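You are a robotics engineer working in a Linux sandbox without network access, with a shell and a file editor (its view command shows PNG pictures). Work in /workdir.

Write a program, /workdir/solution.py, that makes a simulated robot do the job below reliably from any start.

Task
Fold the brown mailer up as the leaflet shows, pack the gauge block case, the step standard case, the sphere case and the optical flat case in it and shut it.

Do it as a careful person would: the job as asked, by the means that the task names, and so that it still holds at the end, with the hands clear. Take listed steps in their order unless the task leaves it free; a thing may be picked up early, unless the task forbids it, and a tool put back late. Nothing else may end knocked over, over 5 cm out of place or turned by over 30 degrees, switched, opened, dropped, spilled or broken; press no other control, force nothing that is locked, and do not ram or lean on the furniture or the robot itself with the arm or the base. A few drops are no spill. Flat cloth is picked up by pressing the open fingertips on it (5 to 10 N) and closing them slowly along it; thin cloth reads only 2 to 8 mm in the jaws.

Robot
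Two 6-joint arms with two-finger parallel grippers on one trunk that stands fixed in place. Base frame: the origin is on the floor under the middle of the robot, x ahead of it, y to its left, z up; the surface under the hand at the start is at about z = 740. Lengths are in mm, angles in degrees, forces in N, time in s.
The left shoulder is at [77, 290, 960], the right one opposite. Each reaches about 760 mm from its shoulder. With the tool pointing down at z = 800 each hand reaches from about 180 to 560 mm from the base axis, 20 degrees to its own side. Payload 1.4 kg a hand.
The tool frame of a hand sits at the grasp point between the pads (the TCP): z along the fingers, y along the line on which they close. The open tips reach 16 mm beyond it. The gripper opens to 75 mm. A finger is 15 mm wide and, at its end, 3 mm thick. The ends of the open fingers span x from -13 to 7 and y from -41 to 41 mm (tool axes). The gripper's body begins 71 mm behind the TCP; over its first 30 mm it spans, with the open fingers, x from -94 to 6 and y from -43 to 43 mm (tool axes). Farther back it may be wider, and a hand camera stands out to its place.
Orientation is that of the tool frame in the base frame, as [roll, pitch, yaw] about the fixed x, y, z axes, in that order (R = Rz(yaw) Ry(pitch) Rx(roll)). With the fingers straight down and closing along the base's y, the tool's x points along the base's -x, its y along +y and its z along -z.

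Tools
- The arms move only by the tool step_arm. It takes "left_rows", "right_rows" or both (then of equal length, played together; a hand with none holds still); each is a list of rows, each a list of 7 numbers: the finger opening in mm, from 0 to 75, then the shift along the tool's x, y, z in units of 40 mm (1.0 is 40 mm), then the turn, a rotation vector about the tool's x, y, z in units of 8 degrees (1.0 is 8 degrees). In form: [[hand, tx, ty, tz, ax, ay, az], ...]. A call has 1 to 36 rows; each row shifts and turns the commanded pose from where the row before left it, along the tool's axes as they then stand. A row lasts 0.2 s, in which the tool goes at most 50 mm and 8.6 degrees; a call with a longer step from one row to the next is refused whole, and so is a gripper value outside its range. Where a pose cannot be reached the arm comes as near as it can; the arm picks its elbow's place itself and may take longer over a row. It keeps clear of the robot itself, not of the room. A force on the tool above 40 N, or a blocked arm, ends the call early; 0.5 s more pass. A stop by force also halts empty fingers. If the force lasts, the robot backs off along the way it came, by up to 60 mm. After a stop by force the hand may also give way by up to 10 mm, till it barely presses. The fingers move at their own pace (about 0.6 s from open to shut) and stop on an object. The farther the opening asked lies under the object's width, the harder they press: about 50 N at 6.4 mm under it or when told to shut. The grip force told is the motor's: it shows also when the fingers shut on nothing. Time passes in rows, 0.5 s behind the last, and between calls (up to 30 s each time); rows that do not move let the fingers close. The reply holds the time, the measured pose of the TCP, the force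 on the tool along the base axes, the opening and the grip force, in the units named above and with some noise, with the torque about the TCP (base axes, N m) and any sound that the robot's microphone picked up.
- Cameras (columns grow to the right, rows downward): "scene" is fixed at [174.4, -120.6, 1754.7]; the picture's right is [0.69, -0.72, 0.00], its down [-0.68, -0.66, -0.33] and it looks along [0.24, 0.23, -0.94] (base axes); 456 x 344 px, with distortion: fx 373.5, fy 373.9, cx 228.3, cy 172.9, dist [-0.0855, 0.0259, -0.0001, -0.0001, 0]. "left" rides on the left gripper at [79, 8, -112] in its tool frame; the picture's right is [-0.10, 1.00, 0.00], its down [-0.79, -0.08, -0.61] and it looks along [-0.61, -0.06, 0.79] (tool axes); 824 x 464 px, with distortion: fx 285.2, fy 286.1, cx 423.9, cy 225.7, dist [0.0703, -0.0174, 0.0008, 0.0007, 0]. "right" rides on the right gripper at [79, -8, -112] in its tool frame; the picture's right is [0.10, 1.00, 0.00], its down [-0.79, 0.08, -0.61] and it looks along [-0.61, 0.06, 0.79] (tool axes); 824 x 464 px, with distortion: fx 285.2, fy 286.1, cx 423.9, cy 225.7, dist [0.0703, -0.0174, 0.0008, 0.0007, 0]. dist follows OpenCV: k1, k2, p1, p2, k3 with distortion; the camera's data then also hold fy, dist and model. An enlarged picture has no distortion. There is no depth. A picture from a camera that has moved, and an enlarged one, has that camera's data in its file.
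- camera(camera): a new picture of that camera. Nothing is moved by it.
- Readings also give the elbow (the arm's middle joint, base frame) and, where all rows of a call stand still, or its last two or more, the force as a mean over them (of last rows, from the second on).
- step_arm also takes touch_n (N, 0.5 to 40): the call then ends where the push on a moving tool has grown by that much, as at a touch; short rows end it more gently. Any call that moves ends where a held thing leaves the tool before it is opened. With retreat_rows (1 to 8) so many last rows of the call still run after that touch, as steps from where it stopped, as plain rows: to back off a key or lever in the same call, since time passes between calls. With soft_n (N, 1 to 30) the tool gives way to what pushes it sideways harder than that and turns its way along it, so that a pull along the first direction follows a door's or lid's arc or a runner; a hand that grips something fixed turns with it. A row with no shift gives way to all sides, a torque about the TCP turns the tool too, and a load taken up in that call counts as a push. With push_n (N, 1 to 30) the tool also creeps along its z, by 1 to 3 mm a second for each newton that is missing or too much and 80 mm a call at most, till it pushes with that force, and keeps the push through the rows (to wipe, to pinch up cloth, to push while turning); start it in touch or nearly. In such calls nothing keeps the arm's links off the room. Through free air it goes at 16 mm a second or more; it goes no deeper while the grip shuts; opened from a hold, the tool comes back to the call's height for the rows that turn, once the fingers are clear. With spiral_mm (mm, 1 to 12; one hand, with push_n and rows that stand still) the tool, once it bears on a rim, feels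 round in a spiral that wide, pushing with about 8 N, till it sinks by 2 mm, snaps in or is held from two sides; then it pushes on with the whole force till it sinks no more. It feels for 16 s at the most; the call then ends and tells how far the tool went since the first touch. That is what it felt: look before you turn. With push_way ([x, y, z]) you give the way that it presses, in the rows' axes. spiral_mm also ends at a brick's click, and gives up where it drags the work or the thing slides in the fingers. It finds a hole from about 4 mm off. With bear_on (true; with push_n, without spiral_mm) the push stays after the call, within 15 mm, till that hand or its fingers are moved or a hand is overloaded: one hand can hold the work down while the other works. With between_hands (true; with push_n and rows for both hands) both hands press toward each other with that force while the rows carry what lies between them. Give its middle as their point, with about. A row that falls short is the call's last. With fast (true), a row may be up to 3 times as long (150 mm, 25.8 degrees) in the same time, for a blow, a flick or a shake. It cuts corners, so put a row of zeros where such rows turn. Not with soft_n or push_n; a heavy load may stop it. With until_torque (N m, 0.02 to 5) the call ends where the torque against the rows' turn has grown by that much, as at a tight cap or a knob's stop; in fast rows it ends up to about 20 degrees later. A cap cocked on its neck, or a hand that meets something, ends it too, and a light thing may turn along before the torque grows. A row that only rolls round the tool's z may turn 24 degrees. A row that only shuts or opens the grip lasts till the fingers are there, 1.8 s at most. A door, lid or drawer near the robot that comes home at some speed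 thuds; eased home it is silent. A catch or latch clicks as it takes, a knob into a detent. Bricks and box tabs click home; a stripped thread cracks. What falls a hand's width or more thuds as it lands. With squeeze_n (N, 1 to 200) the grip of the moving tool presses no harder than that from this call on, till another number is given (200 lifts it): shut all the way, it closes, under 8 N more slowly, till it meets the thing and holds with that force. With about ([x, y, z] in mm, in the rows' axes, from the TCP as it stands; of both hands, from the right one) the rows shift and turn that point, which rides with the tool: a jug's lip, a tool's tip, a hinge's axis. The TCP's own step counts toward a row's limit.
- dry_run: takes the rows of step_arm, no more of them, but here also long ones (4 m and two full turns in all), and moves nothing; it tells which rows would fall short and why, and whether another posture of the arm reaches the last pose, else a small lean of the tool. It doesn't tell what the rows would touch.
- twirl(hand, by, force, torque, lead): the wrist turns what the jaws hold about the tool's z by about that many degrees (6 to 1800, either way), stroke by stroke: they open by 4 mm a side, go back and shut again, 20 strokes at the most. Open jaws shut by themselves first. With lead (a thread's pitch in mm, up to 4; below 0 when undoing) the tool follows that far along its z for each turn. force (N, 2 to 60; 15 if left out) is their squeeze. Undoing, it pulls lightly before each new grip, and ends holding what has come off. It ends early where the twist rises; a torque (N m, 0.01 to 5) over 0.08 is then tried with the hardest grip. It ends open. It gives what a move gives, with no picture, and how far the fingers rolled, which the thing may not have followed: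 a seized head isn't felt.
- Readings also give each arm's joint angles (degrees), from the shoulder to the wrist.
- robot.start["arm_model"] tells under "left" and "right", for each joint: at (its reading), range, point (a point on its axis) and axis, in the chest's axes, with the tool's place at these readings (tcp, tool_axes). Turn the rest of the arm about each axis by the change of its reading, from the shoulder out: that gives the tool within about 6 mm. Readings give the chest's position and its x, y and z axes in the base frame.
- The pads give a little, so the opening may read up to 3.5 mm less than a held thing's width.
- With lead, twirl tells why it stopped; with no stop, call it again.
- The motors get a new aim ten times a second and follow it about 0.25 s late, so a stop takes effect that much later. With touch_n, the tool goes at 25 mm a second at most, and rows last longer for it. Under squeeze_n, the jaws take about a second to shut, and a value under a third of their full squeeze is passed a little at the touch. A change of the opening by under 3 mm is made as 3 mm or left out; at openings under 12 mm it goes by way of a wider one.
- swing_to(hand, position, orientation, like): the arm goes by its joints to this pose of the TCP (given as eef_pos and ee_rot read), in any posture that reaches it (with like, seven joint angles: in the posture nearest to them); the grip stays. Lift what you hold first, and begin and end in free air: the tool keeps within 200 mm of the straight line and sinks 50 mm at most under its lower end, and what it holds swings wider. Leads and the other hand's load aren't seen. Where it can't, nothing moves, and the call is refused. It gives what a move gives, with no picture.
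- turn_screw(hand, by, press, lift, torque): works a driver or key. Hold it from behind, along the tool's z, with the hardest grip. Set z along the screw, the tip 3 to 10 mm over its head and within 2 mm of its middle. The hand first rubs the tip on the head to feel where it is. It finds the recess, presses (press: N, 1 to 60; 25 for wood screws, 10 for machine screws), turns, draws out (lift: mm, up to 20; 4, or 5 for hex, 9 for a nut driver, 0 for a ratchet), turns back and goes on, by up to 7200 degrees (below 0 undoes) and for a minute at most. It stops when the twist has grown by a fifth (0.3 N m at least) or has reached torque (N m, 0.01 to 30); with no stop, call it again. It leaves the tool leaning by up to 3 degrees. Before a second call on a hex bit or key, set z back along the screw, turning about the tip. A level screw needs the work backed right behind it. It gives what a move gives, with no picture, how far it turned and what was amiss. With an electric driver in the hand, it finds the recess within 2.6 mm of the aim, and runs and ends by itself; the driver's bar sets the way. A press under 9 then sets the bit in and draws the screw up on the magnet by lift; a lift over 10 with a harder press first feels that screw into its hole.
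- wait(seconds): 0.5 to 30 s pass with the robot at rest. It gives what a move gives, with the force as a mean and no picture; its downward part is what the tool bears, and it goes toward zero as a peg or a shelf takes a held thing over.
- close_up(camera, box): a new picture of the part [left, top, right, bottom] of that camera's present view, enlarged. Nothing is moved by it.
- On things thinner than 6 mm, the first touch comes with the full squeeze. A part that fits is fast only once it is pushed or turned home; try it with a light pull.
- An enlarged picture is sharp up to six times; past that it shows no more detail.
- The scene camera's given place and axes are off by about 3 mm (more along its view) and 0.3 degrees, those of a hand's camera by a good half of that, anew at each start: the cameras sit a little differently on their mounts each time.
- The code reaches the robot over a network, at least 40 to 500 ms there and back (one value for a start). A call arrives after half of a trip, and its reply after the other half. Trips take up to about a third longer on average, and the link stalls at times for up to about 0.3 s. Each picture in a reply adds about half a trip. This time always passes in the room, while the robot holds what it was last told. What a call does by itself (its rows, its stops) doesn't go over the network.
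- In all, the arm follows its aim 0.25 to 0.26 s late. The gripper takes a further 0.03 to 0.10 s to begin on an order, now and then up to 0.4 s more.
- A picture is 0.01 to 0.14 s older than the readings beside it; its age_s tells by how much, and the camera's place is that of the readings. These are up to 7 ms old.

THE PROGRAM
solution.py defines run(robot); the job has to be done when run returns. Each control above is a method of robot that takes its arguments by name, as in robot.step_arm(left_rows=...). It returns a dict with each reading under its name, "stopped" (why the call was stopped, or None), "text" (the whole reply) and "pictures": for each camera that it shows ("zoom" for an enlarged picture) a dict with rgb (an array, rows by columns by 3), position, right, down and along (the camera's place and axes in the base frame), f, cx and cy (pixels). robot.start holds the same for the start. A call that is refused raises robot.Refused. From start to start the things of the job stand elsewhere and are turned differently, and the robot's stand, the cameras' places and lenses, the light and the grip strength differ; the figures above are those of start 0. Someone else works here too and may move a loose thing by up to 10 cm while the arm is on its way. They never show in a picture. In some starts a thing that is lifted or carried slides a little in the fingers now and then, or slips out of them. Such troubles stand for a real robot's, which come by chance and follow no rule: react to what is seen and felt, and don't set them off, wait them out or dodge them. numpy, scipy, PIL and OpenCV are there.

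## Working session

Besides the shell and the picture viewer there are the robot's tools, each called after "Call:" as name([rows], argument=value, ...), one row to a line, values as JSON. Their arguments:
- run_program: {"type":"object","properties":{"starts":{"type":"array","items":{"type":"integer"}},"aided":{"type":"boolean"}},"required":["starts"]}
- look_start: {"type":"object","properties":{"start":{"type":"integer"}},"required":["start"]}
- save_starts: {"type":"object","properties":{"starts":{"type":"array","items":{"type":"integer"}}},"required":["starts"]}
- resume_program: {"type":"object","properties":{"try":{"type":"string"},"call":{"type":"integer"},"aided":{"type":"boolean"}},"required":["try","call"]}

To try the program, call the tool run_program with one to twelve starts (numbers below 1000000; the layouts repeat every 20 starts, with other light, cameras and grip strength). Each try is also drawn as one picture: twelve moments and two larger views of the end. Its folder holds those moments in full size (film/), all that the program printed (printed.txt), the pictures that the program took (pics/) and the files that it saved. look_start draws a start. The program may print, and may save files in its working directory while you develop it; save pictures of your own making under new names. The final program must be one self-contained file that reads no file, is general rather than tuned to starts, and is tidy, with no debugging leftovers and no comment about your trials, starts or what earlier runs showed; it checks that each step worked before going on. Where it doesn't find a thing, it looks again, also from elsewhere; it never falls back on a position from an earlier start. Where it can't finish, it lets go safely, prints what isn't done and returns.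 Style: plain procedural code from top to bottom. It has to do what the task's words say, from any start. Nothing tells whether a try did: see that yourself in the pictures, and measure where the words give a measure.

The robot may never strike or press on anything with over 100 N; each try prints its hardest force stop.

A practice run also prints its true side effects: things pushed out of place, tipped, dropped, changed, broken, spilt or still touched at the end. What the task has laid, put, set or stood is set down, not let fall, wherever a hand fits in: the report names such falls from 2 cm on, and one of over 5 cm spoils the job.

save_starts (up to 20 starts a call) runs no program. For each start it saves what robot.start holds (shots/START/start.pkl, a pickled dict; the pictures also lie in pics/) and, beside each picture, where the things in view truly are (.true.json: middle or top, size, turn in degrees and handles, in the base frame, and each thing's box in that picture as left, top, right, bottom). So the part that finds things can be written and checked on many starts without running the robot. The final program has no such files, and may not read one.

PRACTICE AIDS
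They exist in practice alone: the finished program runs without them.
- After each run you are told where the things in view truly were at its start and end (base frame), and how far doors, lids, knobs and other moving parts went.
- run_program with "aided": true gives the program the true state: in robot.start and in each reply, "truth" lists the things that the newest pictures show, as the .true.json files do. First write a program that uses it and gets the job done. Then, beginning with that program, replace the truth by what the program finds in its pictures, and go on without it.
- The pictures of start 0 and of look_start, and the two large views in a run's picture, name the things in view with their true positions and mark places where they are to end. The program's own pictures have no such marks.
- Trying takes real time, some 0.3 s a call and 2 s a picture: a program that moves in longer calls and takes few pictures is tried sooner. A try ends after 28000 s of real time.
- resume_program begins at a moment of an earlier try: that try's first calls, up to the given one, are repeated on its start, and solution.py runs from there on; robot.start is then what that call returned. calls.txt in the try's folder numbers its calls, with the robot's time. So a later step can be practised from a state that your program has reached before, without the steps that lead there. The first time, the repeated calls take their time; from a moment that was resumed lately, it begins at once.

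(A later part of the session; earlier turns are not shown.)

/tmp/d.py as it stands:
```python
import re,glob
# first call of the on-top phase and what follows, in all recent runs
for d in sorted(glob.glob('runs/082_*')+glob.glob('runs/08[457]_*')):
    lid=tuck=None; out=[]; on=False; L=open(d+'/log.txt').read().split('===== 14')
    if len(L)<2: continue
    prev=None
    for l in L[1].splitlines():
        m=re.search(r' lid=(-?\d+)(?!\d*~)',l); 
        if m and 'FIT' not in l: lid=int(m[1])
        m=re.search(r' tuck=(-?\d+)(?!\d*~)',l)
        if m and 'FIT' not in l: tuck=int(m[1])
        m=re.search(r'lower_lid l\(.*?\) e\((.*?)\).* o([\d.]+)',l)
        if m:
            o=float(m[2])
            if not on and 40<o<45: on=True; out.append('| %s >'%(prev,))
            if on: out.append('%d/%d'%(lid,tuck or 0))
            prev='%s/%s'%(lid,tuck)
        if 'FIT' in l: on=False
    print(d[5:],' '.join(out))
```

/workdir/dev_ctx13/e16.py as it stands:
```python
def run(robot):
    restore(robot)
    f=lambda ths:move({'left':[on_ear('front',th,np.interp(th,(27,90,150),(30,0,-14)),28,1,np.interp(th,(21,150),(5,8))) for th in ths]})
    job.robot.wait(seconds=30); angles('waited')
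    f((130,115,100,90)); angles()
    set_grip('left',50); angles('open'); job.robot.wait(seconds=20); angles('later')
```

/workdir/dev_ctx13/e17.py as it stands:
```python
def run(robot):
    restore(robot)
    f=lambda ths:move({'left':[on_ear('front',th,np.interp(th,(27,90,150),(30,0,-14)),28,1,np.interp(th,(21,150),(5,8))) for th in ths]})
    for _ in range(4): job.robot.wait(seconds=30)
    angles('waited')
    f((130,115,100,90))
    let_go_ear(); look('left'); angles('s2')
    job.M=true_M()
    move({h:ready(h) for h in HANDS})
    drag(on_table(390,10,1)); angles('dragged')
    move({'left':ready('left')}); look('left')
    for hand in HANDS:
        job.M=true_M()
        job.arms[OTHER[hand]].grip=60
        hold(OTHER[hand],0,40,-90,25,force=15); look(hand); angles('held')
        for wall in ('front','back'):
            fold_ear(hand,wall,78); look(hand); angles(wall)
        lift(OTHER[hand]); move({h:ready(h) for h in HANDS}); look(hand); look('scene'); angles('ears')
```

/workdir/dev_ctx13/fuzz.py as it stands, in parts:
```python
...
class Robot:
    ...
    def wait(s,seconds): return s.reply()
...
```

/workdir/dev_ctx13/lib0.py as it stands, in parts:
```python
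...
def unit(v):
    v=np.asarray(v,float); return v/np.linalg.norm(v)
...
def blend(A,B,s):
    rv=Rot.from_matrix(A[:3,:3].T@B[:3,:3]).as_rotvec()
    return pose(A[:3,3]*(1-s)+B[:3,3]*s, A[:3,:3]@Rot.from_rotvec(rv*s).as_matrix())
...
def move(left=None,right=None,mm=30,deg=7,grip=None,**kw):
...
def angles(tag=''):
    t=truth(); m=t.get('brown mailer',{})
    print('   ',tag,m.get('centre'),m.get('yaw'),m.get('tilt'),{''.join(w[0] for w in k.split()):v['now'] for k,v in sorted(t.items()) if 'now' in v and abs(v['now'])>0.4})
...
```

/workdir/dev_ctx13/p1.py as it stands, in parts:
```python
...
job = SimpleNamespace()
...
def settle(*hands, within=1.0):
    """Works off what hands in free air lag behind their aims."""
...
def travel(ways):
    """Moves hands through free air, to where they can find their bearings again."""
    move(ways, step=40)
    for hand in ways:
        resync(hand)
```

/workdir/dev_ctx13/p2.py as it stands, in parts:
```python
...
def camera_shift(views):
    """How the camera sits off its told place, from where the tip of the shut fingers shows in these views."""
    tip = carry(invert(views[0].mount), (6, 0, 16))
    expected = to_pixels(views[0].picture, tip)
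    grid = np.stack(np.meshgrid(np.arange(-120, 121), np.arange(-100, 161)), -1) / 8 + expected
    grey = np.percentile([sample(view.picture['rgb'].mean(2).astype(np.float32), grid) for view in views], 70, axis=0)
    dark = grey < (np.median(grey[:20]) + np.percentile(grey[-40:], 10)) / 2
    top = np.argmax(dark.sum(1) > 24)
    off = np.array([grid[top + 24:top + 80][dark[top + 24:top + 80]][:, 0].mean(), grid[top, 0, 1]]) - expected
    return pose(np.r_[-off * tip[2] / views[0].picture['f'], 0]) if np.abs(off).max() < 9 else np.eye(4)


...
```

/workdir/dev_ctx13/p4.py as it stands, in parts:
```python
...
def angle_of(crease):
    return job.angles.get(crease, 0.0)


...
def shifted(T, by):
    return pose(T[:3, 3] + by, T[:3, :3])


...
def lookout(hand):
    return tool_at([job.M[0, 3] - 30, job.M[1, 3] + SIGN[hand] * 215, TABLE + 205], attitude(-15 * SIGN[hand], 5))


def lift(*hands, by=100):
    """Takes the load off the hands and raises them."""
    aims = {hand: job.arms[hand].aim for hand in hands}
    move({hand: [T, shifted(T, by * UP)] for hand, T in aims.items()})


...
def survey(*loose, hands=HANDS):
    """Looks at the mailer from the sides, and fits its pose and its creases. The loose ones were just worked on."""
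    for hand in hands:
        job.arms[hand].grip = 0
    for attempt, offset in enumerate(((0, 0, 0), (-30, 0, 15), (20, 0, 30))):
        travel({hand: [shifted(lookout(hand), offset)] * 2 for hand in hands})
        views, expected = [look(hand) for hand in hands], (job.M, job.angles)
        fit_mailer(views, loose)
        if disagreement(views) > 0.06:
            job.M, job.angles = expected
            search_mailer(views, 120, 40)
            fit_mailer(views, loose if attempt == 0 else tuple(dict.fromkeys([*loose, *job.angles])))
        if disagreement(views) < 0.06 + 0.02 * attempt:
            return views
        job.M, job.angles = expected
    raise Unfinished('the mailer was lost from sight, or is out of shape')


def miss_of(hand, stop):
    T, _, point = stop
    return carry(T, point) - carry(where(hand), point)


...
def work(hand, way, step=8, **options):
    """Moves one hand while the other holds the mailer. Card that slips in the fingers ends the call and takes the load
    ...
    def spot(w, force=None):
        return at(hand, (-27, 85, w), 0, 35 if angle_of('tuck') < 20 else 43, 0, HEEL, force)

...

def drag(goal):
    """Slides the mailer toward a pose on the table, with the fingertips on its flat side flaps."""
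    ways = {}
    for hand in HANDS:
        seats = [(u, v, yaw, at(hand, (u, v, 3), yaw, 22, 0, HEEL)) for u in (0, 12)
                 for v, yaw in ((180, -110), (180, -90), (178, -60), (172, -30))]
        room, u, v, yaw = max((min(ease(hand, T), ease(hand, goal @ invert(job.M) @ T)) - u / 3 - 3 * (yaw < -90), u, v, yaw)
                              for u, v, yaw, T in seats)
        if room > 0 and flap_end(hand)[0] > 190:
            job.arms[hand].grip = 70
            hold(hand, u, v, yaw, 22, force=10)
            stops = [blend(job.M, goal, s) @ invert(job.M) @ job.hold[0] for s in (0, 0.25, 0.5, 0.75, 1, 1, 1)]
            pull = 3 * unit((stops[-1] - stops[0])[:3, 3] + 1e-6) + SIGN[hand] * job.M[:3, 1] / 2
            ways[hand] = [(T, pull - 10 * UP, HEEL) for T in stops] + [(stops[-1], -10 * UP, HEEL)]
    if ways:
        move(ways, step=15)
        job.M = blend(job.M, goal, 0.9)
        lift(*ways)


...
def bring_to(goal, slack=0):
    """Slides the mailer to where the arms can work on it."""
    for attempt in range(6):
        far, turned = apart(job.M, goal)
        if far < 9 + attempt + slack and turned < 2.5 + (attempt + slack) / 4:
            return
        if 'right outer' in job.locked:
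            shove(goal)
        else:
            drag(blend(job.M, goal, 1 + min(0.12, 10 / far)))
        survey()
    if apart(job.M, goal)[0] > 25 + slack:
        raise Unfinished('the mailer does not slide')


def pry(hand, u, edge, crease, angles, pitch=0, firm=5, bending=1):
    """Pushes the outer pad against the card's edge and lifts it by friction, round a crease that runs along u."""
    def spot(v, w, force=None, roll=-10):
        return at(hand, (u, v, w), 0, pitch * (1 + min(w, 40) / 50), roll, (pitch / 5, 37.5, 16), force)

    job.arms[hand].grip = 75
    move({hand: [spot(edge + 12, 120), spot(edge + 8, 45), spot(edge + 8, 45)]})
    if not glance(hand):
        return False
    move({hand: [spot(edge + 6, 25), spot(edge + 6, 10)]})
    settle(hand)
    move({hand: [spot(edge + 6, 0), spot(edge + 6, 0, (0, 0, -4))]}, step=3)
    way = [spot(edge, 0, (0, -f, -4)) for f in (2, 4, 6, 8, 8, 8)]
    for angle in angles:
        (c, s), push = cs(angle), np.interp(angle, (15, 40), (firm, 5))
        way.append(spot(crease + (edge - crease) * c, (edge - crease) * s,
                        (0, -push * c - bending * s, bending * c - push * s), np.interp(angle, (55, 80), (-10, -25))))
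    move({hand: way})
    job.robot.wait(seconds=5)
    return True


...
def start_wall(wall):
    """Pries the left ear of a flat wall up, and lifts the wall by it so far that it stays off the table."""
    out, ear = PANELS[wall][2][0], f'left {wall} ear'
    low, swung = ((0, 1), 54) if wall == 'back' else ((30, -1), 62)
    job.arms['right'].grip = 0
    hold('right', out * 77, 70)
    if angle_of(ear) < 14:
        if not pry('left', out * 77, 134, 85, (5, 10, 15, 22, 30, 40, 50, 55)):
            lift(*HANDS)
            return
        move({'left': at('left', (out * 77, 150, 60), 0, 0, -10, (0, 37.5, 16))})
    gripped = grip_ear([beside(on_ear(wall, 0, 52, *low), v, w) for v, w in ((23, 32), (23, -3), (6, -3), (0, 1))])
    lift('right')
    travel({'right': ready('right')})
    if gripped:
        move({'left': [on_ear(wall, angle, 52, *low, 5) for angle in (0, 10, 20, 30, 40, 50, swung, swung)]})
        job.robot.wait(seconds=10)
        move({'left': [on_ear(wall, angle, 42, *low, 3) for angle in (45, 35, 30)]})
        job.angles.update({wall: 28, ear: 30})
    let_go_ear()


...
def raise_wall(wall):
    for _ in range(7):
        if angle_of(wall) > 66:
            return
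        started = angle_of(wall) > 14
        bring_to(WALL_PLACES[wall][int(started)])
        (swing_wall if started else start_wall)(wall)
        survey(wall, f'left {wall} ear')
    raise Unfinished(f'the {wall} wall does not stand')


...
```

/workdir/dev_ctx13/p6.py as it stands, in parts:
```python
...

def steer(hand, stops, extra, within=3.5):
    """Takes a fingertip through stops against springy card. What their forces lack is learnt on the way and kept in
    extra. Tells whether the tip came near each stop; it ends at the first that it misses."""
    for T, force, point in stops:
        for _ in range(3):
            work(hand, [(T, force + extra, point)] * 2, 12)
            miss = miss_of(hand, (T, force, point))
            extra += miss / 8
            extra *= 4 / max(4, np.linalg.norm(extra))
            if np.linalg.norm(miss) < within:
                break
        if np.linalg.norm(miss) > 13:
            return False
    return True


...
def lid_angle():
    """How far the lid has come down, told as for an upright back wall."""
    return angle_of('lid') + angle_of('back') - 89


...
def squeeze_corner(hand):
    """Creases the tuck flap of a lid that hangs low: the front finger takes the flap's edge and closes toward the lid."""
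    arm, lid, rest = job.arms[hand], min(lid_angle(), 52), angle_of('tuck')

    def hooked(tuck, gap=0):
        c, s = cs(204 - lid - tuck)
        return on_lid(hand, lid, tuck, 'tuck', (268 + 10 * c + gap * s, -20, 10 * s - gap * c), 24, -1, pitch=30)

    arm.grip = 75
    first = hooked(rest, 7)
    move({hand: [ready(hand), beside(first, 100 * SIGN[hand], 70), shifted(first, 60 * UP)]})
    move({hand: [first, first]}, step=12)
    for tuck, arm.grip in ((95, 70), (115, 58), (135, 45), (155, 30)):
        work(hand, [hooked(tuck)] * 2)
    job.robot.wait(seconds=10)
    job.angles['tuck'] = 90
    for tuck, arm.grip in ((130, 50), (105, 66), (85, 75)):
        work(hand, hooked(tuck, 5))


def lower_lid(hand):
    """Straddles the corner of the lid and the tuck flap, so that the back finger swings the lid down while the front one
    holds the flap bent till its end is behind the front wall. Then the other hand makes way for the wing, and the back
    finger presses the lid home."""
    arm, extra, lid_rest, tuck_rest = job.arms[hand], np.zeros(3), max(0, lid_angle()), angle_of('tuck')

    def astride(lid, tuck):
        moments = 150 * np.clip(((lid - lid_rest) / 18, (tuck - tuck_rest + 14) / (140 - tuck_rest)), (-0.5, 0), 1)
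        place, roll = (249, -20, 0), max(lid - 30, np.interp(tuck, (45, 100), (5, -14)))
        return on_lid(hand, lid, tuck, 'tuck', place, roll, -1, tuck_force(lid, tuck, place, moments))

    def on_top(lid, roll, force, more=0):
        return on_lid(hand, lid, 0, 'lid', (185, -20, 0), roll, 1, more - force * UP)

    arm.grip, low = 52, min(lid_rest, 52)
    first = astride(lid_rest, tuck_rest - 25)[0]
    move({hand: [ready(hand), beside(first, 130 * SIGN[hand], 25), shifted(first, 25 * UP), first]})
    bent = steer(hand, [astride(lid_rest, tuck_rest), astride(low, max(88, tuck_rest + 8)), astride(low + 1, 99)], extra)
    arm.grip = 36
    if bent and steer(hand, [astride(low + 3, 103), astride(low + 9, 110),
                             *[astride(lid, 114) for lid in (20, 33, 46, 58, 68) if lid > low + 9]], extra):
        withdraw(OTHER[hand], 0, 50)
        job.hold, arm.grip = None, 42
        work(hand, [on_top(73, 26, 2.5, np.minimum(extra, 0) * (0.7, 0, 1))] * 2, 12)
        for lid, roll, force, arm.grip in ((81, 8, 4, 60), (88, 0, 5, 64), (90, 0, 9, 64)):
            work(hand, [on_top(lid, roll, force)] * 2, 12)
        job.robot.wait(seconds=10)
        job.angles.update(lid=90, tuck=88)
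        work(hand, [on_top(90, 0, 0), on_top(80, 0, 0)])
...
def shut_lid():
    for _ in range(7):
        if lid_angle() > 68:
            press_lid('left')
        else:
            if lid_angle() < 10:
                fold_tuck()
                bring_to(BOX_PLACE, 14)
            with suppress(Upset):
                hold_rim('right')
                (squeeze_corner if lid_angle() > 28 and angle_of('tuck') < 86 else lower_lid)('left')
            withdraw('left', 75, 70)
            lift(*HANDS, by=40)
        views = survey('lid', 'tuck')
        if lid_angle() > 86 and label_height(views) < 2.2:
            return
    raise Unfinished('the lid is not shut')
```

```bash
cd /workdir && for r in runs/08[78]_start*; do echo -n "${r: -7}: "; awk '/===== 13/,/===== 14/' $r/log.txt | grep "crease_tuck\|NOTE\|STOPPED" | python3 -c "
import sys,re
out=[];lid=None
for l in sys.stdin:
    if l.startswith(('NOTE','STOP')): out.append('['+l[:60].strip()+']'); continue
    m=re.search(r' lid=(-?\d+)',l); t=re.search(r'tuck=(-?\d+)',l); F=re.search(r'F\([^,]*,[^,]*,([^)]*)\)',l)
    if t and F: out.append('%s%s/%s'%('L'+m.group(1)+':' if m else '',t.group(1),F.group(1)))
print(*out)"; done
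```

```text
start12: L-5:85/-6 L-2:82/-4 86/-5 99/-6 109/-5 120/-6 73/1
start28: L-3:83/-5 87/-4 95/-5 110/-5 L-2:121/-5 122/-4 75/2
start29: L-5:85/-6 L1:79/-6 77/-5 79/-8 91/-8 112/-7 70/2 67/1 L-2:58/2 L-6:86/-2 L0:98/-3 [STOPPED 765 stopped in row 2 (right hand): the held thing le] 78/0 96/-3 100/-2 110/-4 82/1
_start3: 
start30: 82/-5 L-1:80/-7 78/-6 90/-7 110/-6 123/-7 L-2:60/0 L-5:85/-5 L-0:93/-5 106/-2 114/-4 76/2
start31: L-5:85/-6 L-2:83/-5 96/-5 113/-6 L-1:125/-6 L-3:65/0
start33: 85/-6 81/-5 87/-6 97/-6 L-1:111/-5 123/-6 76/1
start34: 
start35: 84/-6 L-2:81/-3 80/-5 82/-5 92/-7 L1:124/-6 L-2:122/-5 73/-0
start36: L-6:86/-4 L-2:84/-5 94/-6 112/-5 L-1:125/-6 79/2
start37: 83/-3 88/-4 95/-5 L-2:114/-5 116/-5 L-3:113/-4 L-1:68/2
start44: 83/-6 L-1:81/-4 94/-5 107/-5 116/-5 71/1
_start3: L-4:84/-6 L-1:81/-3 79/-5 84/-5 93/-6 L0:116/-6 123/-5 L-3:60/2
start34: 
start38: 85/-5 L-1:82/-4 79/-6 89/-6 113/-7 97/-1 70/0 68/-0 57/1 L-7:87/-5 L-0:97/-4 93/-2 98/-4 105/-3 113/-5 117/-4 L-0:73/1
start39: 85/-5 L-2:82/-6 90/-6 110/-6 115/-5 122/-5 75/2
start40: 85/-4 L-2:82/-5 86/-6 102/-6 L0:115/-6 121/-5 L-2:59/2 L-6:85/-5 L-0:94/-4 100/-3 107/-4 112/-5 74/0
start41: 84/-4 L-1:81/-4 100/-5 118/-6 71/2
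start42: 84/-6 82/-6 94/-4 L-2:112/-6 124/-5 L-13:100/0
start44: L-5:86/-5 90/-5 102/-3 113/-5 L-1:71/0
start45: 82/-5 L1:78/-5 76/-4 78/-7 [STOPPED 850 stopped in row 2 (right hand): the arm was block] 60/-1 L-6:87/-4 L-2:90/-6 99/-4 105/-6 122/-5 81/1
start46: 84/-4 89/-5 L-2:111/-5 119/-5 72/0
start47: L-6:86/-5 L-1:81/-6 79/-4 83/-7 117/-7 82/-1 70/2 58/2 L-7:87/-4 L0:96/-4 92/-2 98/-4 103/-4 110/-5 113/-4 71/1
start51: 84/-4 L-0:79/-6 77/-6 87/-8 108/-7 70/-1 L-2:57/1 L-5:85/-4 L-1:98/-4 93/-2 99/-3 103/-3 112/-5 L-0:72/-1
```

```bash
cd /workdir && python3 - <<'E'
import re
def sub(f,a,b):
    s=open(f).read(); assert s.count(a)==1,(f,a,s.count(a)); open(f,'w').write(s.replace(a,b))
sub('dev/p2.py',"np.meshgrid(np.arange(-120, 121), np.arange(-100, 161))","np.meshgrid(np.arange(-220, 221), np.arange(-180, 261))")
sub('dev/p2.py',"np.abs(off).max() < 9 else","np.abs(off).max() < 18 else")
sub('dev/p4.py','''    for hand in hands:
        job.arms[hand].grip = 0
    for attempt, offset in enumerate(((0, 0, 0), (-30, 0, 15), (20, 0, 30))):
        travel({hand: [shifted(lookout(hand), offset)] * 2 for hand in hands})
''','''    for attempt, offset in enumerate(((0, 0, 0), (-30, 0, 15), (20, 0, 30))):
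        travel({hand: shifted(lookout(hand), offset) for hand in hands})
        for hand in hands:
            job.arms[hand].grip = 0
        move({hand: [job.arms[hand].aim] * 3 for hand in hands})
''')
sub('dev/p4.py','''    move({hand: [spot(edge + 12, 120), spot(edge + 8, 45), spot(edge + 8, 45)]})''','''    move({hand: [spot(edge + 12, 120), spot(edge + 8, 45), spot(edge + 8, 45)]})''')
sub('dev/p4.py','''    move({hand: [spot(edge + 6, 25), spot(edge + 6, 10)]})
    settle(hand)
    move({hand: [spot(edge + 6, 0), spot(edge + 6, 0, (0, 0, -4))]}, step=3)''','''    move({hand: [spot(edge + 7, 25), spot(edge + 7, 10)]})
    settle(hand)
    move({hand: [spot(edge + 7, 0), spot(edge + 7, 0, (0, 0, -4))]}, step=3)''')
sub('dev/p4.py','def drag(goal):','def drag(goal, force):')
sub('dev/p4.py','pull = 3 * unit(','pull = force * unit(')
sub('dev/p4.py','drag(blend(job.M, goal, 1 + min(0.12, 10 / far)))','drag(blend(job.M, goal, 1 + min(0.12, 10 / far)), 3 + max(attempt - 1, 0))')
sub('dev/p6.py','def steer(hand, stops, extra, within=3.5):','def steer(hand, stops, extra, allowed=13):')
sub('dev/p6.py','''            miss = miss_of(hand, (T, force, point))
            extra += miss / 8
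            extra *= 4 / max(4, np.linalg.norm(extra))
            if np.linalg.norm(miss) < within:
                break
        if np.linalg.norm(miss) > 13:
''','''            miss = miss_of(hand, (T, force, point))
            far = np.linalg.norm(miss)
            extra += miss / max(8, far / 1.4)
            extra *= 4 / max(4, np.linalg.norm(extra))
            if far < 3.5:
                break
        if far > allowed:
''')
sub('dev/p6.py','(135, 45), (155, 30)):','(135, 45), (151, 32)):')
sub('dev/p6.py','''    """Straddles the corner of the lid and the tuck flap, so that the back finger swings the lid down while the front one
    holds the flap bent till its end is behind the front wall. Then the other hand makes way for the wing, and the back
    finger presses the lid home."""
    arm, extra, lid_rest, tuck_rest = job.arms[hand], np.zeros(3), max(0, lid_angle()), angle_of('tuck')
''','''    """Straddles the corner of the lid and the tuck flap. The front finger follows the lid as it gives way, bends the flap
    and holds it bent, while the back finger swings the lid down till the flap's end is behind the front wall. Then the
    other hand makes way for the wing, and the back finger presses the lid home."""
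    arm, extra, lid_rest, tuck_rest = job.arms[hand], np.zeros(3), max(0, lid_angle()) + 1.5, angle_of('tuck')
''')
sub('dev/p6.py','''    arm.grip, low = 52, min(lid_rest, 52)
''','''    arm.grip, low = 52, min(lid_rest + np.interp(tuck_rest, (76, 88), (19, 0)), 52)
''')
sub('dev/p6.py','''    bent = steer(hand, [astride(lid_rest, tuck_rest), astride(low, max(88, tuck_rest + 8)), astride(low + 1, 99)], extra)
''','''    bent = steer(hand, [astride(lid_rest, tuck_rest), astride((lid_rest + 2 * low) / 3, tuck_rest + 4),
                        astride(low, max(88, tuck_rest + 8)), astride(low + 1, 99)], extra, 24)
''')
sub('dev/p6.py','if lid > low + 9]], extra):','if lid > low + 12]], extra, 24):')
sub('dev/p6.py','''        job.robot.wait(seconds=10)
        job.angles.update(lid=90, tuck=88)
        work(hand, [on_top(90''','''        job.robot.wait(seconds=20)
        job.angles.update(lid=90, tuck=88)
        work(hand, [on_top(90''')
sub('dev/p6.py','''    job.robot.wait(seconds=10)
    job.angles.update(lid=90, tuck=88)
    lift(hand)''','''    job.robot.wait(seconds=30)
    job.angles.update(lid=90, tuck=88)
    move({hand: [spot(58), spot(66)]}, step=3)
    lift(hand)''')
sub('dev/p6.py','''    for _ in range(7):
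        if lid_angle() > 68:''','''    for _ in range(10):
        if lid_angle() > 68:''')
sub('dev/p6.py',"if lid_angle() > 28 and angle_of('tuck') < 86 else","if lid_angle() > 36 and angle_of('tuck') < 84 else")
E
grep -n "within=" dev/p6.py; python3 /tmp/seat.py 088_start34:left 088_start39:left 088_start45:left 082_start22:left 088_start3:right 088_start51:right 088_start40:right 088_start47:left; grep -n "CALIB" runs/088_start45/log.txt | cut -c1-60
```

```text
088_start34:left [  0.91876444 -20.29195991 146.5403078 ] [425.69397903 186.0422795 ] [5.29954603 1.22031287]
088_start39:left [ -1.33697785 -19.09322346 147.38132149] [421.31367381 188.60404906] [0.25975892 4.13411841]
088_start45:left [  0.96355875 -20.44053439 146.2656299 ] [425.78489871 185.67599791] [3.68332473 0.25642642]
082_start22:left [ -2.39450769 -20.70304391 145.79834761] [419.21459714 185.03121024] [-0.88665093 -3.57850082]
088_start3:right [  0.84609359 -20.55539294 146.45608656] [425.55349008 185.50309544] [-0.46970775  0.44933056]
088_start51:right [  0.78047609 -20.9130404  146.47629664] [425.42555281 184.8076702 ] [ 1.11011587 -1.02718301]
088_start40:right [  0.54516247 -20.66213276 146.55136901] [424.96614089 185.32035661] [-0.33894331  0.44962289]
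088_start47:left [ -1.75702134 -20.19346403 146.90720444] [420.48905069 186.33475428] [-0.305978  -0.9014292]
4:CALIB [0.7 0.7 0.7 0.4 1.1 0.6 1.  0.9 0.3 1.1 0.7 0.6] e 
5:CALIB [0.7 0.5 1.  0.5 1.  0.5 0.9 0.6 0.9 0.4 2. ] e [ 0.
65:CALIB [1.4 0.5 0.9 0.2 0.9 0.4 1.  1.6 0.2 1.3] e [ 0.5 -
66:CALIB [0.8 1.2 0.9 0.7 1.3 0.7 0.4 1.7 2.  0.4 1.8] e [ 0
```

```bash
cd /workdir && dev/r.sh - all && wc -l solution.py && cat dev/r.sh dev/mk.sh && cat dev/p6.py
```

```text
built 2073 lines
2073 solution.py
#!/bin/bash
# r.sh - exp | r.sh RUN:CALL[,RUN:CALL...] first last | r.sh RUN:CALL[,...] exp  -> builds solution.py from the parts + dbg + experiment
cd /workdir
P=$(ls dev/p[0-9].py)
if [ "$1" = "-" ]; then dev/mk.sh $P dev/dbg.py dev/$2.py; else
if [ -f dev/$2.py ]; then X=dev/$2.py; else printf "def run(robot):\n    restore(robot); steps($2,$3)\n" > /tmp/x.py; X=/tmp/x.py; fi
dev/mk.sh -c $1 $P dev/dbg.py $X; fi
python3 dev/lint.py
#!/bin/bash
# mk.sh [-c RUN:CALL,RUN:CALL] files...
cd /workdir
CK=""
if [ "$1" = "-c" ]; then CK=$2; shift 2; fi
cat "$@" > solution.py
if [ -n "$CK" ]; then python3 -c "
import base64,zlib,sys
S={}
for item in '$CK'.split(','):
    run,call=item.split(':')
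    t=[float(l.split()[1]) for l in open('runs/%s/calls.txt'%run) if l.split()[0]==call][0]
    S[t]=base64.b64encode(zlib.compress(open('runs/%s/ck_%s.pkl'%(run,call),'rb').read()))
print('STATES=%r'%S)" >> solution.py; fi
python3 -m py_compile solution.py


# ---------------------------------------------------------------- shutting

def steer(hand, stops, extra, allowed=13):
    """Takes a fingertip through stops against springy card. What their forces lack is learnt on the way and kept in
    extra. Tells whether the tip came near each stop; it ends at the first that it misses."""
    for T, force, point in stops:
        for _ in range(3):
            work(hand, [(T, force + extra, point)] * 2, 12)
            miss = miss_of(hand, (T, force, point))
            far = np.linalg.norm(miss)
            extra += miss / max(8, far / 1.4)
            extra *= 4 / max(4, np.linalg.norm(extra))
            if far < 3.5:
                break
        if far > allowed:
            return False
    return True


def behind_wing(hand, wing, push=True):
    """The stop at which the fingertips bear on the outer face of a wing of the lid."""
    frame = panel_frames({'back': 89, 'lid': 10 * cs(wing)[0] * push, 'left wing': wing})['left wing']
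    yaw = np.interp(wing, (0, 45, 90, 155), (-100, -85, -65, -35))
    return at(hand, carry(frame, (158, 114, -3)), yaw, 57, 0, TIP, frame[:3, 2] * (2.6 + wing / 200) if push else None)


def fold_wing(hand, most):
    arm, side = job.arms[hand], job.M[:3, 1] * SIGN[hand]
    arm.grip, first = 0, behind_wing(hand, -25, False)
    move({hand: [ready(hand), shifted(first, 60 * side + 30 * UP), first]})
    move({hand: [behind_wing(hand, wing) for wing in (0, 22)]}, step=15)
    with suppress(Upset):
        if steer(hand, [behind_wing(hand, wing) for wing in (40, 58, 76, 94, 112, 128, most - 8, most)], np.zeros(3)):
            job.robot.wait(seconds=10)
            job.angles[hand + ' wing'] = 0.58 * most + 3
            work(hand, [behind_wing(hand, wing, wing > 120) for wing in (130, 110, 90)], 20)
    move({hand: behind_wing(hand, 60, False)}, step=20)
    move({hand: shifted(arm.aim, 50 * side + 40 * UP)})


def fold_wings():
    for hand in HANDS:
        for most in (148, 152, 156, None):
            if angle_of(hand + ' wing') > 73:
                break
            if most is None:
                raise Unfinished(f'the {hand} wing does not stay folded')
            bring_to(BOX_PLACE, 6)
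            grip_wall(OTHER[hand])
            fold_wing(hand, most)
            let_go_wall(OTHER[hand])
            survey(hand + ' wing', 'lid')


def lid_angle():
    """How far the lid has come down, told as for an upright back wall."""
    return angle_of('lid') + angle_of('back') - 89


def on_lid(hand, lid, tuck, panel, place, roll, finger, force=None, pitch=45):
    """The stop at which a fingertip is at a place of the lid or the tuck flap: the back finger (1) or the front one (-1)."""
    frame = panel_frames({'back': 89, 'lid': lid, 'tuck': tuck})[panel]
    return at(hand, carry(frame, place), -90, pitch, roll, (5, finger * job.arms[hand].grip / 2, 16), force)


def tuck_force(lid, tuck, place, moments):
    """The force at a place of the tuck flap that puts these moments on the lid's crease and on its own."""
    frames = panel_frames({'back': 89, 'lid': lid, 'tuck': tuck})
    levers = [carry(frames['tuck'], place) - carry(frames[name], (*PANELS[name][1], THICK / 2)) for name in ('lid', 'tuck')]
    back, up = np.linalg.solve([(-w, u) for u, _, w in levers], moments)
    return np.array([back, 0, up])


def hold_rim(hand):
    """Holds the box down by the top of a side wall, clear of the lid. The hand finds this narrow seat by its own camera."""
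    def spot(w, force=None):
        return at(hand, (-20, 84, w), 0, 25, -32, HEEL, force)

    job.arms[hand].grip, surveyed = 0, job.M
    move({hand: [spot(130), spot(80), spot(72), spot(72)]})
    seen = glance(hand)
    above, stops, job.M = spot(68), [spot(61.5, (0, 0, -f)) for f in (0, 2, 5, 14)], surveyed
    if not seen:
        raise Upset
    move({hand: above})
    settle(hand)
    move({hand: stops[:2]}, step=3)
    if not all(bear(hand, stop) for stop in stops[2:]):
        raise Upset


def crease_tuck(hand):
    """Pinches the tuck flap and folds it forward. Then the upper finger alone presses it on, well past square."""
    arm, rest, extra = job.arms[hand], angle_of('tuck'), np.zeros(3)

    def pinched(lid, tuck, along=248):
        return on_lid(hand, lid, tuck, 'tuck', (along, 0, 1.5), lid + tuck, 0)

    def pressed(tuck, roll, moment):
        place = (248, 0, 1.5 * (arm.grip == 0))
        return on_lid(hand, -6, tuck, 'tuck', place, roll, 1, tuck_force(-6, tuck, place, (-moment / 5, moment)))

    arm.grip = 50
    travel({hand: ready(hand)})
    move({hand: [pinched(lid_angle(), rest, along) for along in (300, 248)]})
    set_grip(hand, 0, squeeze_n=200)
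    if not pinches(hand):
        return
    work(hand, [*[pinched(-tuck / 14, tuck) for tuck in (20, 40, 60, 75) if tuck > rest], pressed(85, 79, 140)], 12)
    job.angles['tuck'] = 60
    for tuck, roll, arm.grip in ((94, 76, 13), (104, 73, 20), (112, 71, 24), (118, 70, 28)):
        if not steer(hand, [pressed(tuck, roll, 150)], extra):
            return
    job.robot.wait(seconds=10)
    work(hand, [pressed(100, 68, 80), pressed(78, 64, 20)], 12)


def fold_tuck():
    for _ in range(4):
        if angle_of('tuck') > 58:
            return
        bring_to(BOX_PLACE, 6)
        with suppress(Upset):
            hold_rim('left')
            crease_tuck('right')
        withdraw('right', 40, 60)
        lift('left')
        survey('lid', 'tuck')
    if angle_of('tuck') < 50:
        raise Unfinished('the tuck flap does not stay folded')


def squeeze_corner(hand):
    """Creases the tuck flap of a lid that hangs low: the front finger takes the flap's edge and closes toward the lid."""
    arm, lid, rest = job.arms[hand], min(lid_angle(), 52), angle_of('tuck')

    def hooked(tuck, gap=0):
        c, s = cs(204 - lid - tuck)
        return on_lid(hand, lid, tuck, 'tuck', (268 + 10 * c + gap * s, -20, 10 * s - gap * c), 24, -1, pitch=30)

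    arm.grip = 75
    first = hooked(rest, 7)
    move({hand: [ready(hand), beside(first, 100 * SIGN[hand], 70), shifted(first, 60 * UP)]})
    move({hand: [first, first]}, step=12)
    for tuck, arm.grip in ((95, 70), (115, 58), (135, 45), (151, 32)):
        work(hand, [hooked(tuck)] * 2)
    job.robot.wait(seconds=10)
    job.angles['tuck'] = 90
    for tuck, arm.grip in ((130, 50), (105, 66), (85, 75)):
        work(hand, hooked(tuck, 5))


def lower_lid(hand):
    """Straddles the corner of the lid and the tuck flap. The front finger follows the lid as it gives way, bends the flap
    and holds it bent, while the back finger swings the lid down till the flap's end is behind the front wall. Then the
    other hand makes way for the wing, and the back finger presses the lid home."""
    arm, extra, lid_rest, tuck_rest = job.arms[hand], np.zeros(3), max(0, lid_angle()) + 1.5, angle_of('tuck')

    def astride(lid, tuck):
        moments = 150 * np.clip(((lid - lid_rest) / 18, (tuck - tuck_rest + 14) / (140 - tuck_rest)), (-0.5, 0), 1)
        place, roll = (249, -20, 0), max(lid - 30, np.interp(tuck, (45, 100), (5, -14)))
        return on_lid(hand, lid, tuck, 'tuck', place, roll, -1, tuck_force(lid, tuck, place, moments))

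    def on_top(lid, roll, force, more=0):
        return on_lid(hand, lid, 0, 'lid', (185, -20, 0), roll, 1, more - force * UP)

    arm.grip, low = 52, min(lid_rest + np.interp(tuck_rest, (76, 88), (19, 0)), 52)
    first = astride(lid_rest, tuck_rest - 25)[0]
    move({hand: [ready(hand), beside(first, 130 * SIGN[hand], 25), shifted(first, 25 * UP), first]})
    bent = steer(hand, [astride(lid_rest, tuck_rest), astride((lid_rest + 2 * low) / 3, tuck_rest + 4),
                        astride(low, max(88, tuck_rest + 8)), astride(low + 1, 99)], extra, 24)
    arm.grip = 36
    if bent and steer(hand, [astride(low + 3, 103), astride(low + 9, 110),
                             *[astride(lid, 114) for lid in (20, 33, 46, 58, 68) if lid > low + 12]], extra, 24):
        withdraw(OTHER[hand], 0, 50)
        job.hold, arm.grip = None, 42
        work(hand, [on_top(73, 26, 2.5, np.minimum(extra, 0) * (0.7, 0, 1))] * 2, 12)
        for lid, roll, force, arm.grip in ((81, 8, 4, 60), (88, 0, 5, 64), (90, 0, 9, 64)):
            work(hand, [on_top(lid, roll, force)] * 2, 12)
        job.robot.wait(seconds=20)
        job.angles.update(lid=90, tuck=88)
        work(hand, [on_top(90, 0, 0), on_top(80, 0, 0)])


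def press_lid(hand):
    """Presses home a lid whose tuck flap is already behind the front wall."""
    def spot(w, force=None):
        return at(hand, (-30, 0, w), -60, 20, 0, HEEL, force)

    job.arms[hand].grip = 0
    move({hand: [spot(150), spot(100)]})
    move({hand: [spot(58, (0, 0, -f)) for f in (2, 12)]}, step=6)
    job.robot.wait(seconds=30)
    job.angles.update(lid=90, tuck=88)
    move({hand: [spot(58), spot(66)]}, step=3)
    lift(hand)


def label_height(views):
    """How far the label lies above its place on a shut lid, by its shift between the left and the right view."""
    top, sights = np.stack(np.meshgrid(np.arange(-46, 47), np.arange(-72, 73), 57.5), -1)[:, :, 0], []
    for view in views:
        white = sample(view.bare.astype(np.float32), to_pixels(view.picture, carry(invert(view.C) @ job.M, top)))
        if white.mean() < 0.3:
            return np.inf
        _, v, w = carry(invert(job.M), view.C[:3, 3])
        sights.append((np.average(top[..., 1], weights=white), v / (w - 57.5)))
    across, slant = np.subtract(*sights)
    return -across / slant


def shut_lid():
    for _ in range(10):
        if lid_angle() > 68:
            press_lid('left')
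        else:
            if lid_angle() < 10:
                fold_tuck()
                bring_to(BOX_PLACE, 14)
            with suppress(Upset):
                hold_rim('right')
                (squeeze_corner if lid_angle() > 36 and angle_of('tuck') < 84 else lower_lid)('left')
            withdraw('left', 75, 70)
            lift(*HANDS, by=40)
        views = survey('lid', 'tuck')
        if lid_angle() > 86 and label_height(views) < 2.2:
            return
    raise Unfinished('the lid is not shut')
```

```bash
cd /workdir && time timeout 200 python3 dev/fuzz.py 5 25 "[1,3,14]" | tail -15
```

```text
tries 5
real	0m27.168s
user	0m26.734s
sys	0m0.214s
```

Call:
run_program(starts=[34,51,44,37,48,49,50,52,53,55,56,43], aided=true)

```text
start 34: the program ran to its end; ended at 1624 s after 841 calls; force stops 0; side effects: none; picture: runs/089_start34/film.png
truly, at the start (base frame, mm): brown mailer middle [460.0, 93.0, 741.0], turned -114.0 degrees; gauge block case middle [487.0, 339.0, 750.0], turned -145.0 degrees; brown mailer inside top [464.0, 91.0, 743.0], turned -114.0 degrees; step standard case middle [396.0, 322.0, 749.0], turned 56.0 degrees; sphere case middle [484.0, -133.0, 752.0], turned -13.0 degrees; optical flat case middle [408.0, -203.0, 749.0], turned -7.0 degrees; brown mailer front wall middle [385.0, 127.0, 741.0], turned to 0.0 degrees (shut 90.0, open 0.0); brown mailer left front ear middle [430.0, 225.0, 741.0], turned to -0.0 degrees (shut 90.0, open 0.0); brown mailer right inner wall middle [385.0, -73.0, 741.0], turned to 0.0 degrees (shut 90.0, open 0.0); brown mailer right wall top middle [398.0, -44.0, 741.0], turned to 0.0 degrees (shut 90.0, open 0.0); brown mailer right outer wall middle [412.0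, -14.0, 741.0], turned to -0.0 degrees (shut 90.0, open 0.0); brown mailer right front ear middle [341.0, 27.0, 741.0], turned to -0.0 degrees (shut 90.0, open 0.0); brown mailer left outer wall middle [508.0, 200.0, 741.0], turned to -0.0 degrees (shut 90.0, open 0.0); brown mailer left wall top middle [522.0, 229.0, 741.0], turned to 0.0 degrees (shut 90.0, open 0.0); brown mailer left inner wall middle [535.0, 258.0, 741.0], turned to 0.0 degrees (shut 90.0, open 0.0); brown mailer right back ear middle [490.0, -40.0, 741.0], turned to 0.0 degrees (shut 90.0, open 0.0)
truly, at the end (base frame, mm): brown mailer right wall top middle [391.0, -90.0, 800.0], turned to 83.4 degrees (shut 90.0, open 0.0); brown mailer left wall top middle [391.0, 80.0, 800.0], turned to 81.2 degrees (shut 90.0, open 0.0); brown mailer right outer wall middle [391.0, -94.0, 771.0], turned to 89.6 degrees (shut 90.0, open 0.0); brown mailer right lid wing middle [392.0, -82.0, 776.0], turned to 90.0 degrees (shut 90.0, open 0.0); brown mailer right inner wall middle [391.0, -87.0, 772.0], turned to 96.5 degrees (shut 90.0, open 0.0); brown mailer left outer wall middle [391.0, 83.0, 771.0], turned to 89.6 degrees (shut 90.0, open 0.0); brown mailer left lid wing middle [392.0, 71.0, 776.0], turned to 91.0 degrees (shut 90.0, open 0.0); brown mailer left inner wall middle [391.0, 76.0, 772.0], turned to 98.0 degrees (shut 90.0, open 0.0); brown mailer lid middle [392.0, -5.0, 797.0], turned to 91.3 degrees (shut 90.0, open 0.0); brown mailer front wall middle [337.0, -5.0, 770.0], turned to 89.2 degrees (shut 90.0, open 0.0); brown mailer tuck flap middle [340.0, -5.0, 769.0], turned to 88.2 degrees (shut 90.0, open 0.0); blue lens middle [415.0, -420.0, 750.0], turned -90.0 degrees; brown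 mailer back wall middle [445.0, -5.0, 771.0], turned to 91.2 degrees (shut 90.0, open 0.0); red stop ring middle [495.0, -420.0, 750.0], turned -90.0 degrees; probe hood middle [585.0, -420.0, 772.0], turned -90.0 degrees; scratched gold lens middle [395.0, -500.0, 750.0], turned -90.0 degrees
truly, parts that move: brown mailer front wall turns from 90 (shut) to 0 (open) degrees: 0 at the start, 0 to 138.6 on the way, 89.2 at the end; brown mailer left front ear turns from 90 (shut) to 0 (open) degrees: -0 at the start, -10 to 144.8 on the way, 89.5 at the end; brown mailer right inner wall turns from 90 (shut) to 0 (open) degrees: 0 at the start, -1.5 to 113.6 on the way, 96.5 at the end; brown mailer right wall top turns from 90 (shut) to 0 (open) degrees: 0 at the start, -0.2 to 98 on the way, 83.4 at the end; brown mailer right outer wall turns from 90 (shut) to 0 (open) degrees: -0 at the start, -0.1 to 93.2 on the way, 89.6 at the end; brown mailer right front ear turns from 90 (shut) to 0 (open) degrees: -0 at the start, -8 to 153.8 on the way, 89.5 at the end; brown mailer left outer wall turns from 90 (shut) to 0 (open) degrees: -0 at the start, -0 to 90.4 on the way, 89.6 at the end; brown mailer left wall top turns from 90 (shut) to 0 (open) degrees: 0 at the start, -0.2 to 110.7 on the way, 81.2 at the end
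 STOPPED 488 stopped in row 3 (right hand): the held thing left the tool; the commanded pose is now the measured one
 STOPPED 512 stopped in row 5 (right hand): the held thing left the tool; the commanded pose is now the measured one
 STOPPED 594 stopped in row 11 (left hand): the held thing left the tool; the commanded pose is now the measured one
DONE 0@0 1@44 2@211 3@283 4@330 5@398 6@448 7@543 8@607 9@631 10@658 11@686 12@714 13@778 14@805

start 51: the program ran to its end; ended at 1449 s after 794 calls; force stops 0; side effects: none; picture: runs/089_start51/film.png
truly, at the start (base frame, mm): brown mailer middle [325.0, 10.0, 741.0], turned -111.0 degrees; gauge block case middle [376.0, 284.0, 750.0], turned 68.0 degrees; brown mailer inside top [329.0, 9.0, 743.0], turned -111.0 degrees; step standard case middle [340.0, 383.0, 749.0], turned -162.0 degrees; sphere case middle [507.0, -243.0, 752.0], turned 152.0 degrees; optical flat case middle [337.0, -289.0, 749.0], turned -121.0 degrees; brown mailer left wall top middle [378.0, 151.0, 741.0], turned to 0.0 degrees (shut 90.0, open 0.0); brown mailer right outer wall middle [284.0, -99.0, 741.0], turned to -0.0 degrees (shut 90.0, open 0.0); brown mailer right wall top middle [272.0, -130.0, 741.0], turned to 0.0 degrees (shut 90.0, open 0.0); brown mailer left inner wall middle [390.0, 180.0, 741.0], turned to 0.0 degrees (shut 90.0, open 0.0); brown mailer left outer wall middle [367.0, 120.0, 741.0], turned to -0.0 degrees (shut 90.0, open 0.0); brown mailer right back ear middle [363.0, -120.0, 741.0], turned to 0.0 degrees (shut 90.0, open 0.0); brown mailer right inner wall middle [261.0, -159.0, 741.0], turned to 0.0 degrees (shut 90.0, open 0.0); brown mailer left front ear middle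 [288.0, 141.0, 741.0], turned to -0.0 degrees (shut 90.0, open 0.0); brown mailer right front ear middle [211.0, -62.0, 741.0], turned to -0.0 degrees (shut 90.0, open 0.0); brown mailer left back ear middle [440.0, 83.0, 741.0], turned to 0.0 degrees (shut 90.0, open 0.0)
truly, at the end (base frame, mm): brown mailer right wall top middle [419.0, -100.0, 800.0], turned to 82.0 degrees (shut 90.0, open 0.0); brown mailer left wall top middle [419.0, 70.0, 800.0], turned to 82.9 degrees (shut 90.0, open 0.0); brown mailer right outer wall middle [419.0, -104.0, 771.0], turned to 89.6 degrees (shut 90.0, open 0.0); brown mailer left outer wall middle [419.0, 73.0, 771.0], turned to 89.6 degrees (shut 90.0, open 0.0); brown mailer right lid wing middle [420.0, -92.0, 776.0], turned to 91.7 degrees (shut 90.0, open 0.0); brown mailer right inner wall middle [419.0, -97.0, 772.0], turned to 97.2 degrees (shut 90.0, open 0.0); brown mailer left inner wall middle [419.0, 66.0, 772.0], turned to 96.5 degrees (shut 90.0, open 0.0); brown mailer left lid wing middle [420.0, 61.0, 776.0], turned to 92.9 degrees (shut 90.0, open 0.0); brown mailer lid middle [419.0, -15.0, 797.0], turned to 91.5 degrees (shut 90.0, open 0.0); brown mailer front wall middle [365.0, -15.0, 770.0], turned to 89.4 degrees (shut 90.0, open 0.0); brown mailer tuck flap middle [368.0, -15.0, 769.0], turned to 88.0 degrees (shut 90.0, open 0.0); brown mailer back wall middle [472.0, -15.0, 771.0], turned to 91.0 degrees (shut 90.0, open 0.0); probe hood middle [485.0, -470.0, 772.0], turned -90.0 degrees; red stop ring middle [395.0, -470.0, 750.0], turned -90.0 degrees; leaflet middle [743.0, 5.0, 873.0], turned -90.0 degrees
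truly, parts that move: brown mailer left wall top turns from 90 (shut) to 0 (open) degrees: 0 at the start, -0.2 to 102.7 on the way, 82.9 at the end; brown mailer right outer wall turns from 90 (shut) to 0 (open) degrees: -0 at the start, -0 to 91.1 on the way, 89.6 at the end; brown mailer right wall top turns from 90 (shut) to 0 (open) degrees: 0 at the start, -0.2 to 102.8 on the way, 82 at the end; brown mailer left inner wall turns from 90 (shut) to 0 (open) degrees: 0 at the start, -6.7 to 110.9 on the way, 96.5 at the end; brown mailer left outer wall turns from 90 (shut) to 0 (open) degrees: -0 at the start, -0 to 90.4 on the way, 89.6 at the end; brown mailer right back ear turns from 90 (shut) to 0 (open) degrees: 0 at the start, -1.1 to 146.9 on the way, 89.5 at the end; brown mailer right inner wall turns from 90 (shut) to 0 (open) degrees: 0 at the start, -8.4 to 110.1 on the way, 97.2 at the end; brown mailer left front ear turns from 90 (shut) to 0 (open) degrees: -0 at the start, -8.2 to 151.8 on the way, 89.5 at the end
 STOPPED 490 stopped in row 2 (right hand): the held thing left the tool; the commanded pose is now the measured one
DONE 0@0 1@44 2@132 3@204 4@250 5@343 6@405 7@508 8@562 9@586 10@609 11@637 12@663 13@728 14@756

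start 44: the program ran to its end; ended at 1533 s after 821 calls; force stops 0; side effects: none; picture: runs/089_start44/film.png
truly, at the start (base frame, mm): brown mailer middle [409.0, 10.0, 741.0], turned -88.0 degrees; gauge block case middle [371.0, 354.0, 750.0], turned 110.0 degrees; brown mailer inside top [413.0, 10.0, 743.0], turned -88.0 degrees; step standard case middle [445.0, 391.0, 749.0], turned 45.0 degrees; sphere case middle [321.0, -342.0, 752.0], turned 1.0 degrees; optical flat case middle [535.0, -208.0, 749.0], turned -69.0 degrees; brown mailer left inner wall middle [401.0, 191.0, 741.0], turned to 0.0 degrees (shut 90.0, open 0.0); brown mailer left wall top middle [403.0, 160.0, 741.0], turned to 0.0 degrees (shut 90.0, open 0.0); brown mailer left front ear middle [323.0, 115.0, 741.0], turned to -0.0 degrees (shut 90.0, open 0.0); brown mailer left outer wall middle [404.0, 127.0, 741.0], turned to -0.0 degrees (shut 90.0, open 0.0); brown mailer right front ear middle [332.0, -102.0, 741.0], turned to -0.0 degrees (shut 90.0, open 0.0); brown mailer right outer wall middle [414.0, -108.0, 741.0], turned to -0.0 degrees (shut 90.0, open 0.0); brown mailer right wall top middle [415.0, -140.0, 741.0], turned to 0.0 degrees (shut 90.0, open 0.0); brown mailer right inner wall middle [417.0, -172.0, 741.0], turned to 0.0 degrees (shut 90.0, open 0.0); brown mailer front wall middle [326.0, 6.0, 741.0], turned to 0.0 degrees (shut 90.0, open 0.0); brown mailer left back ear middle [486.0, 122.0, 741.0], turned to 0.0 degrees (shut 90.0, open 0.0)
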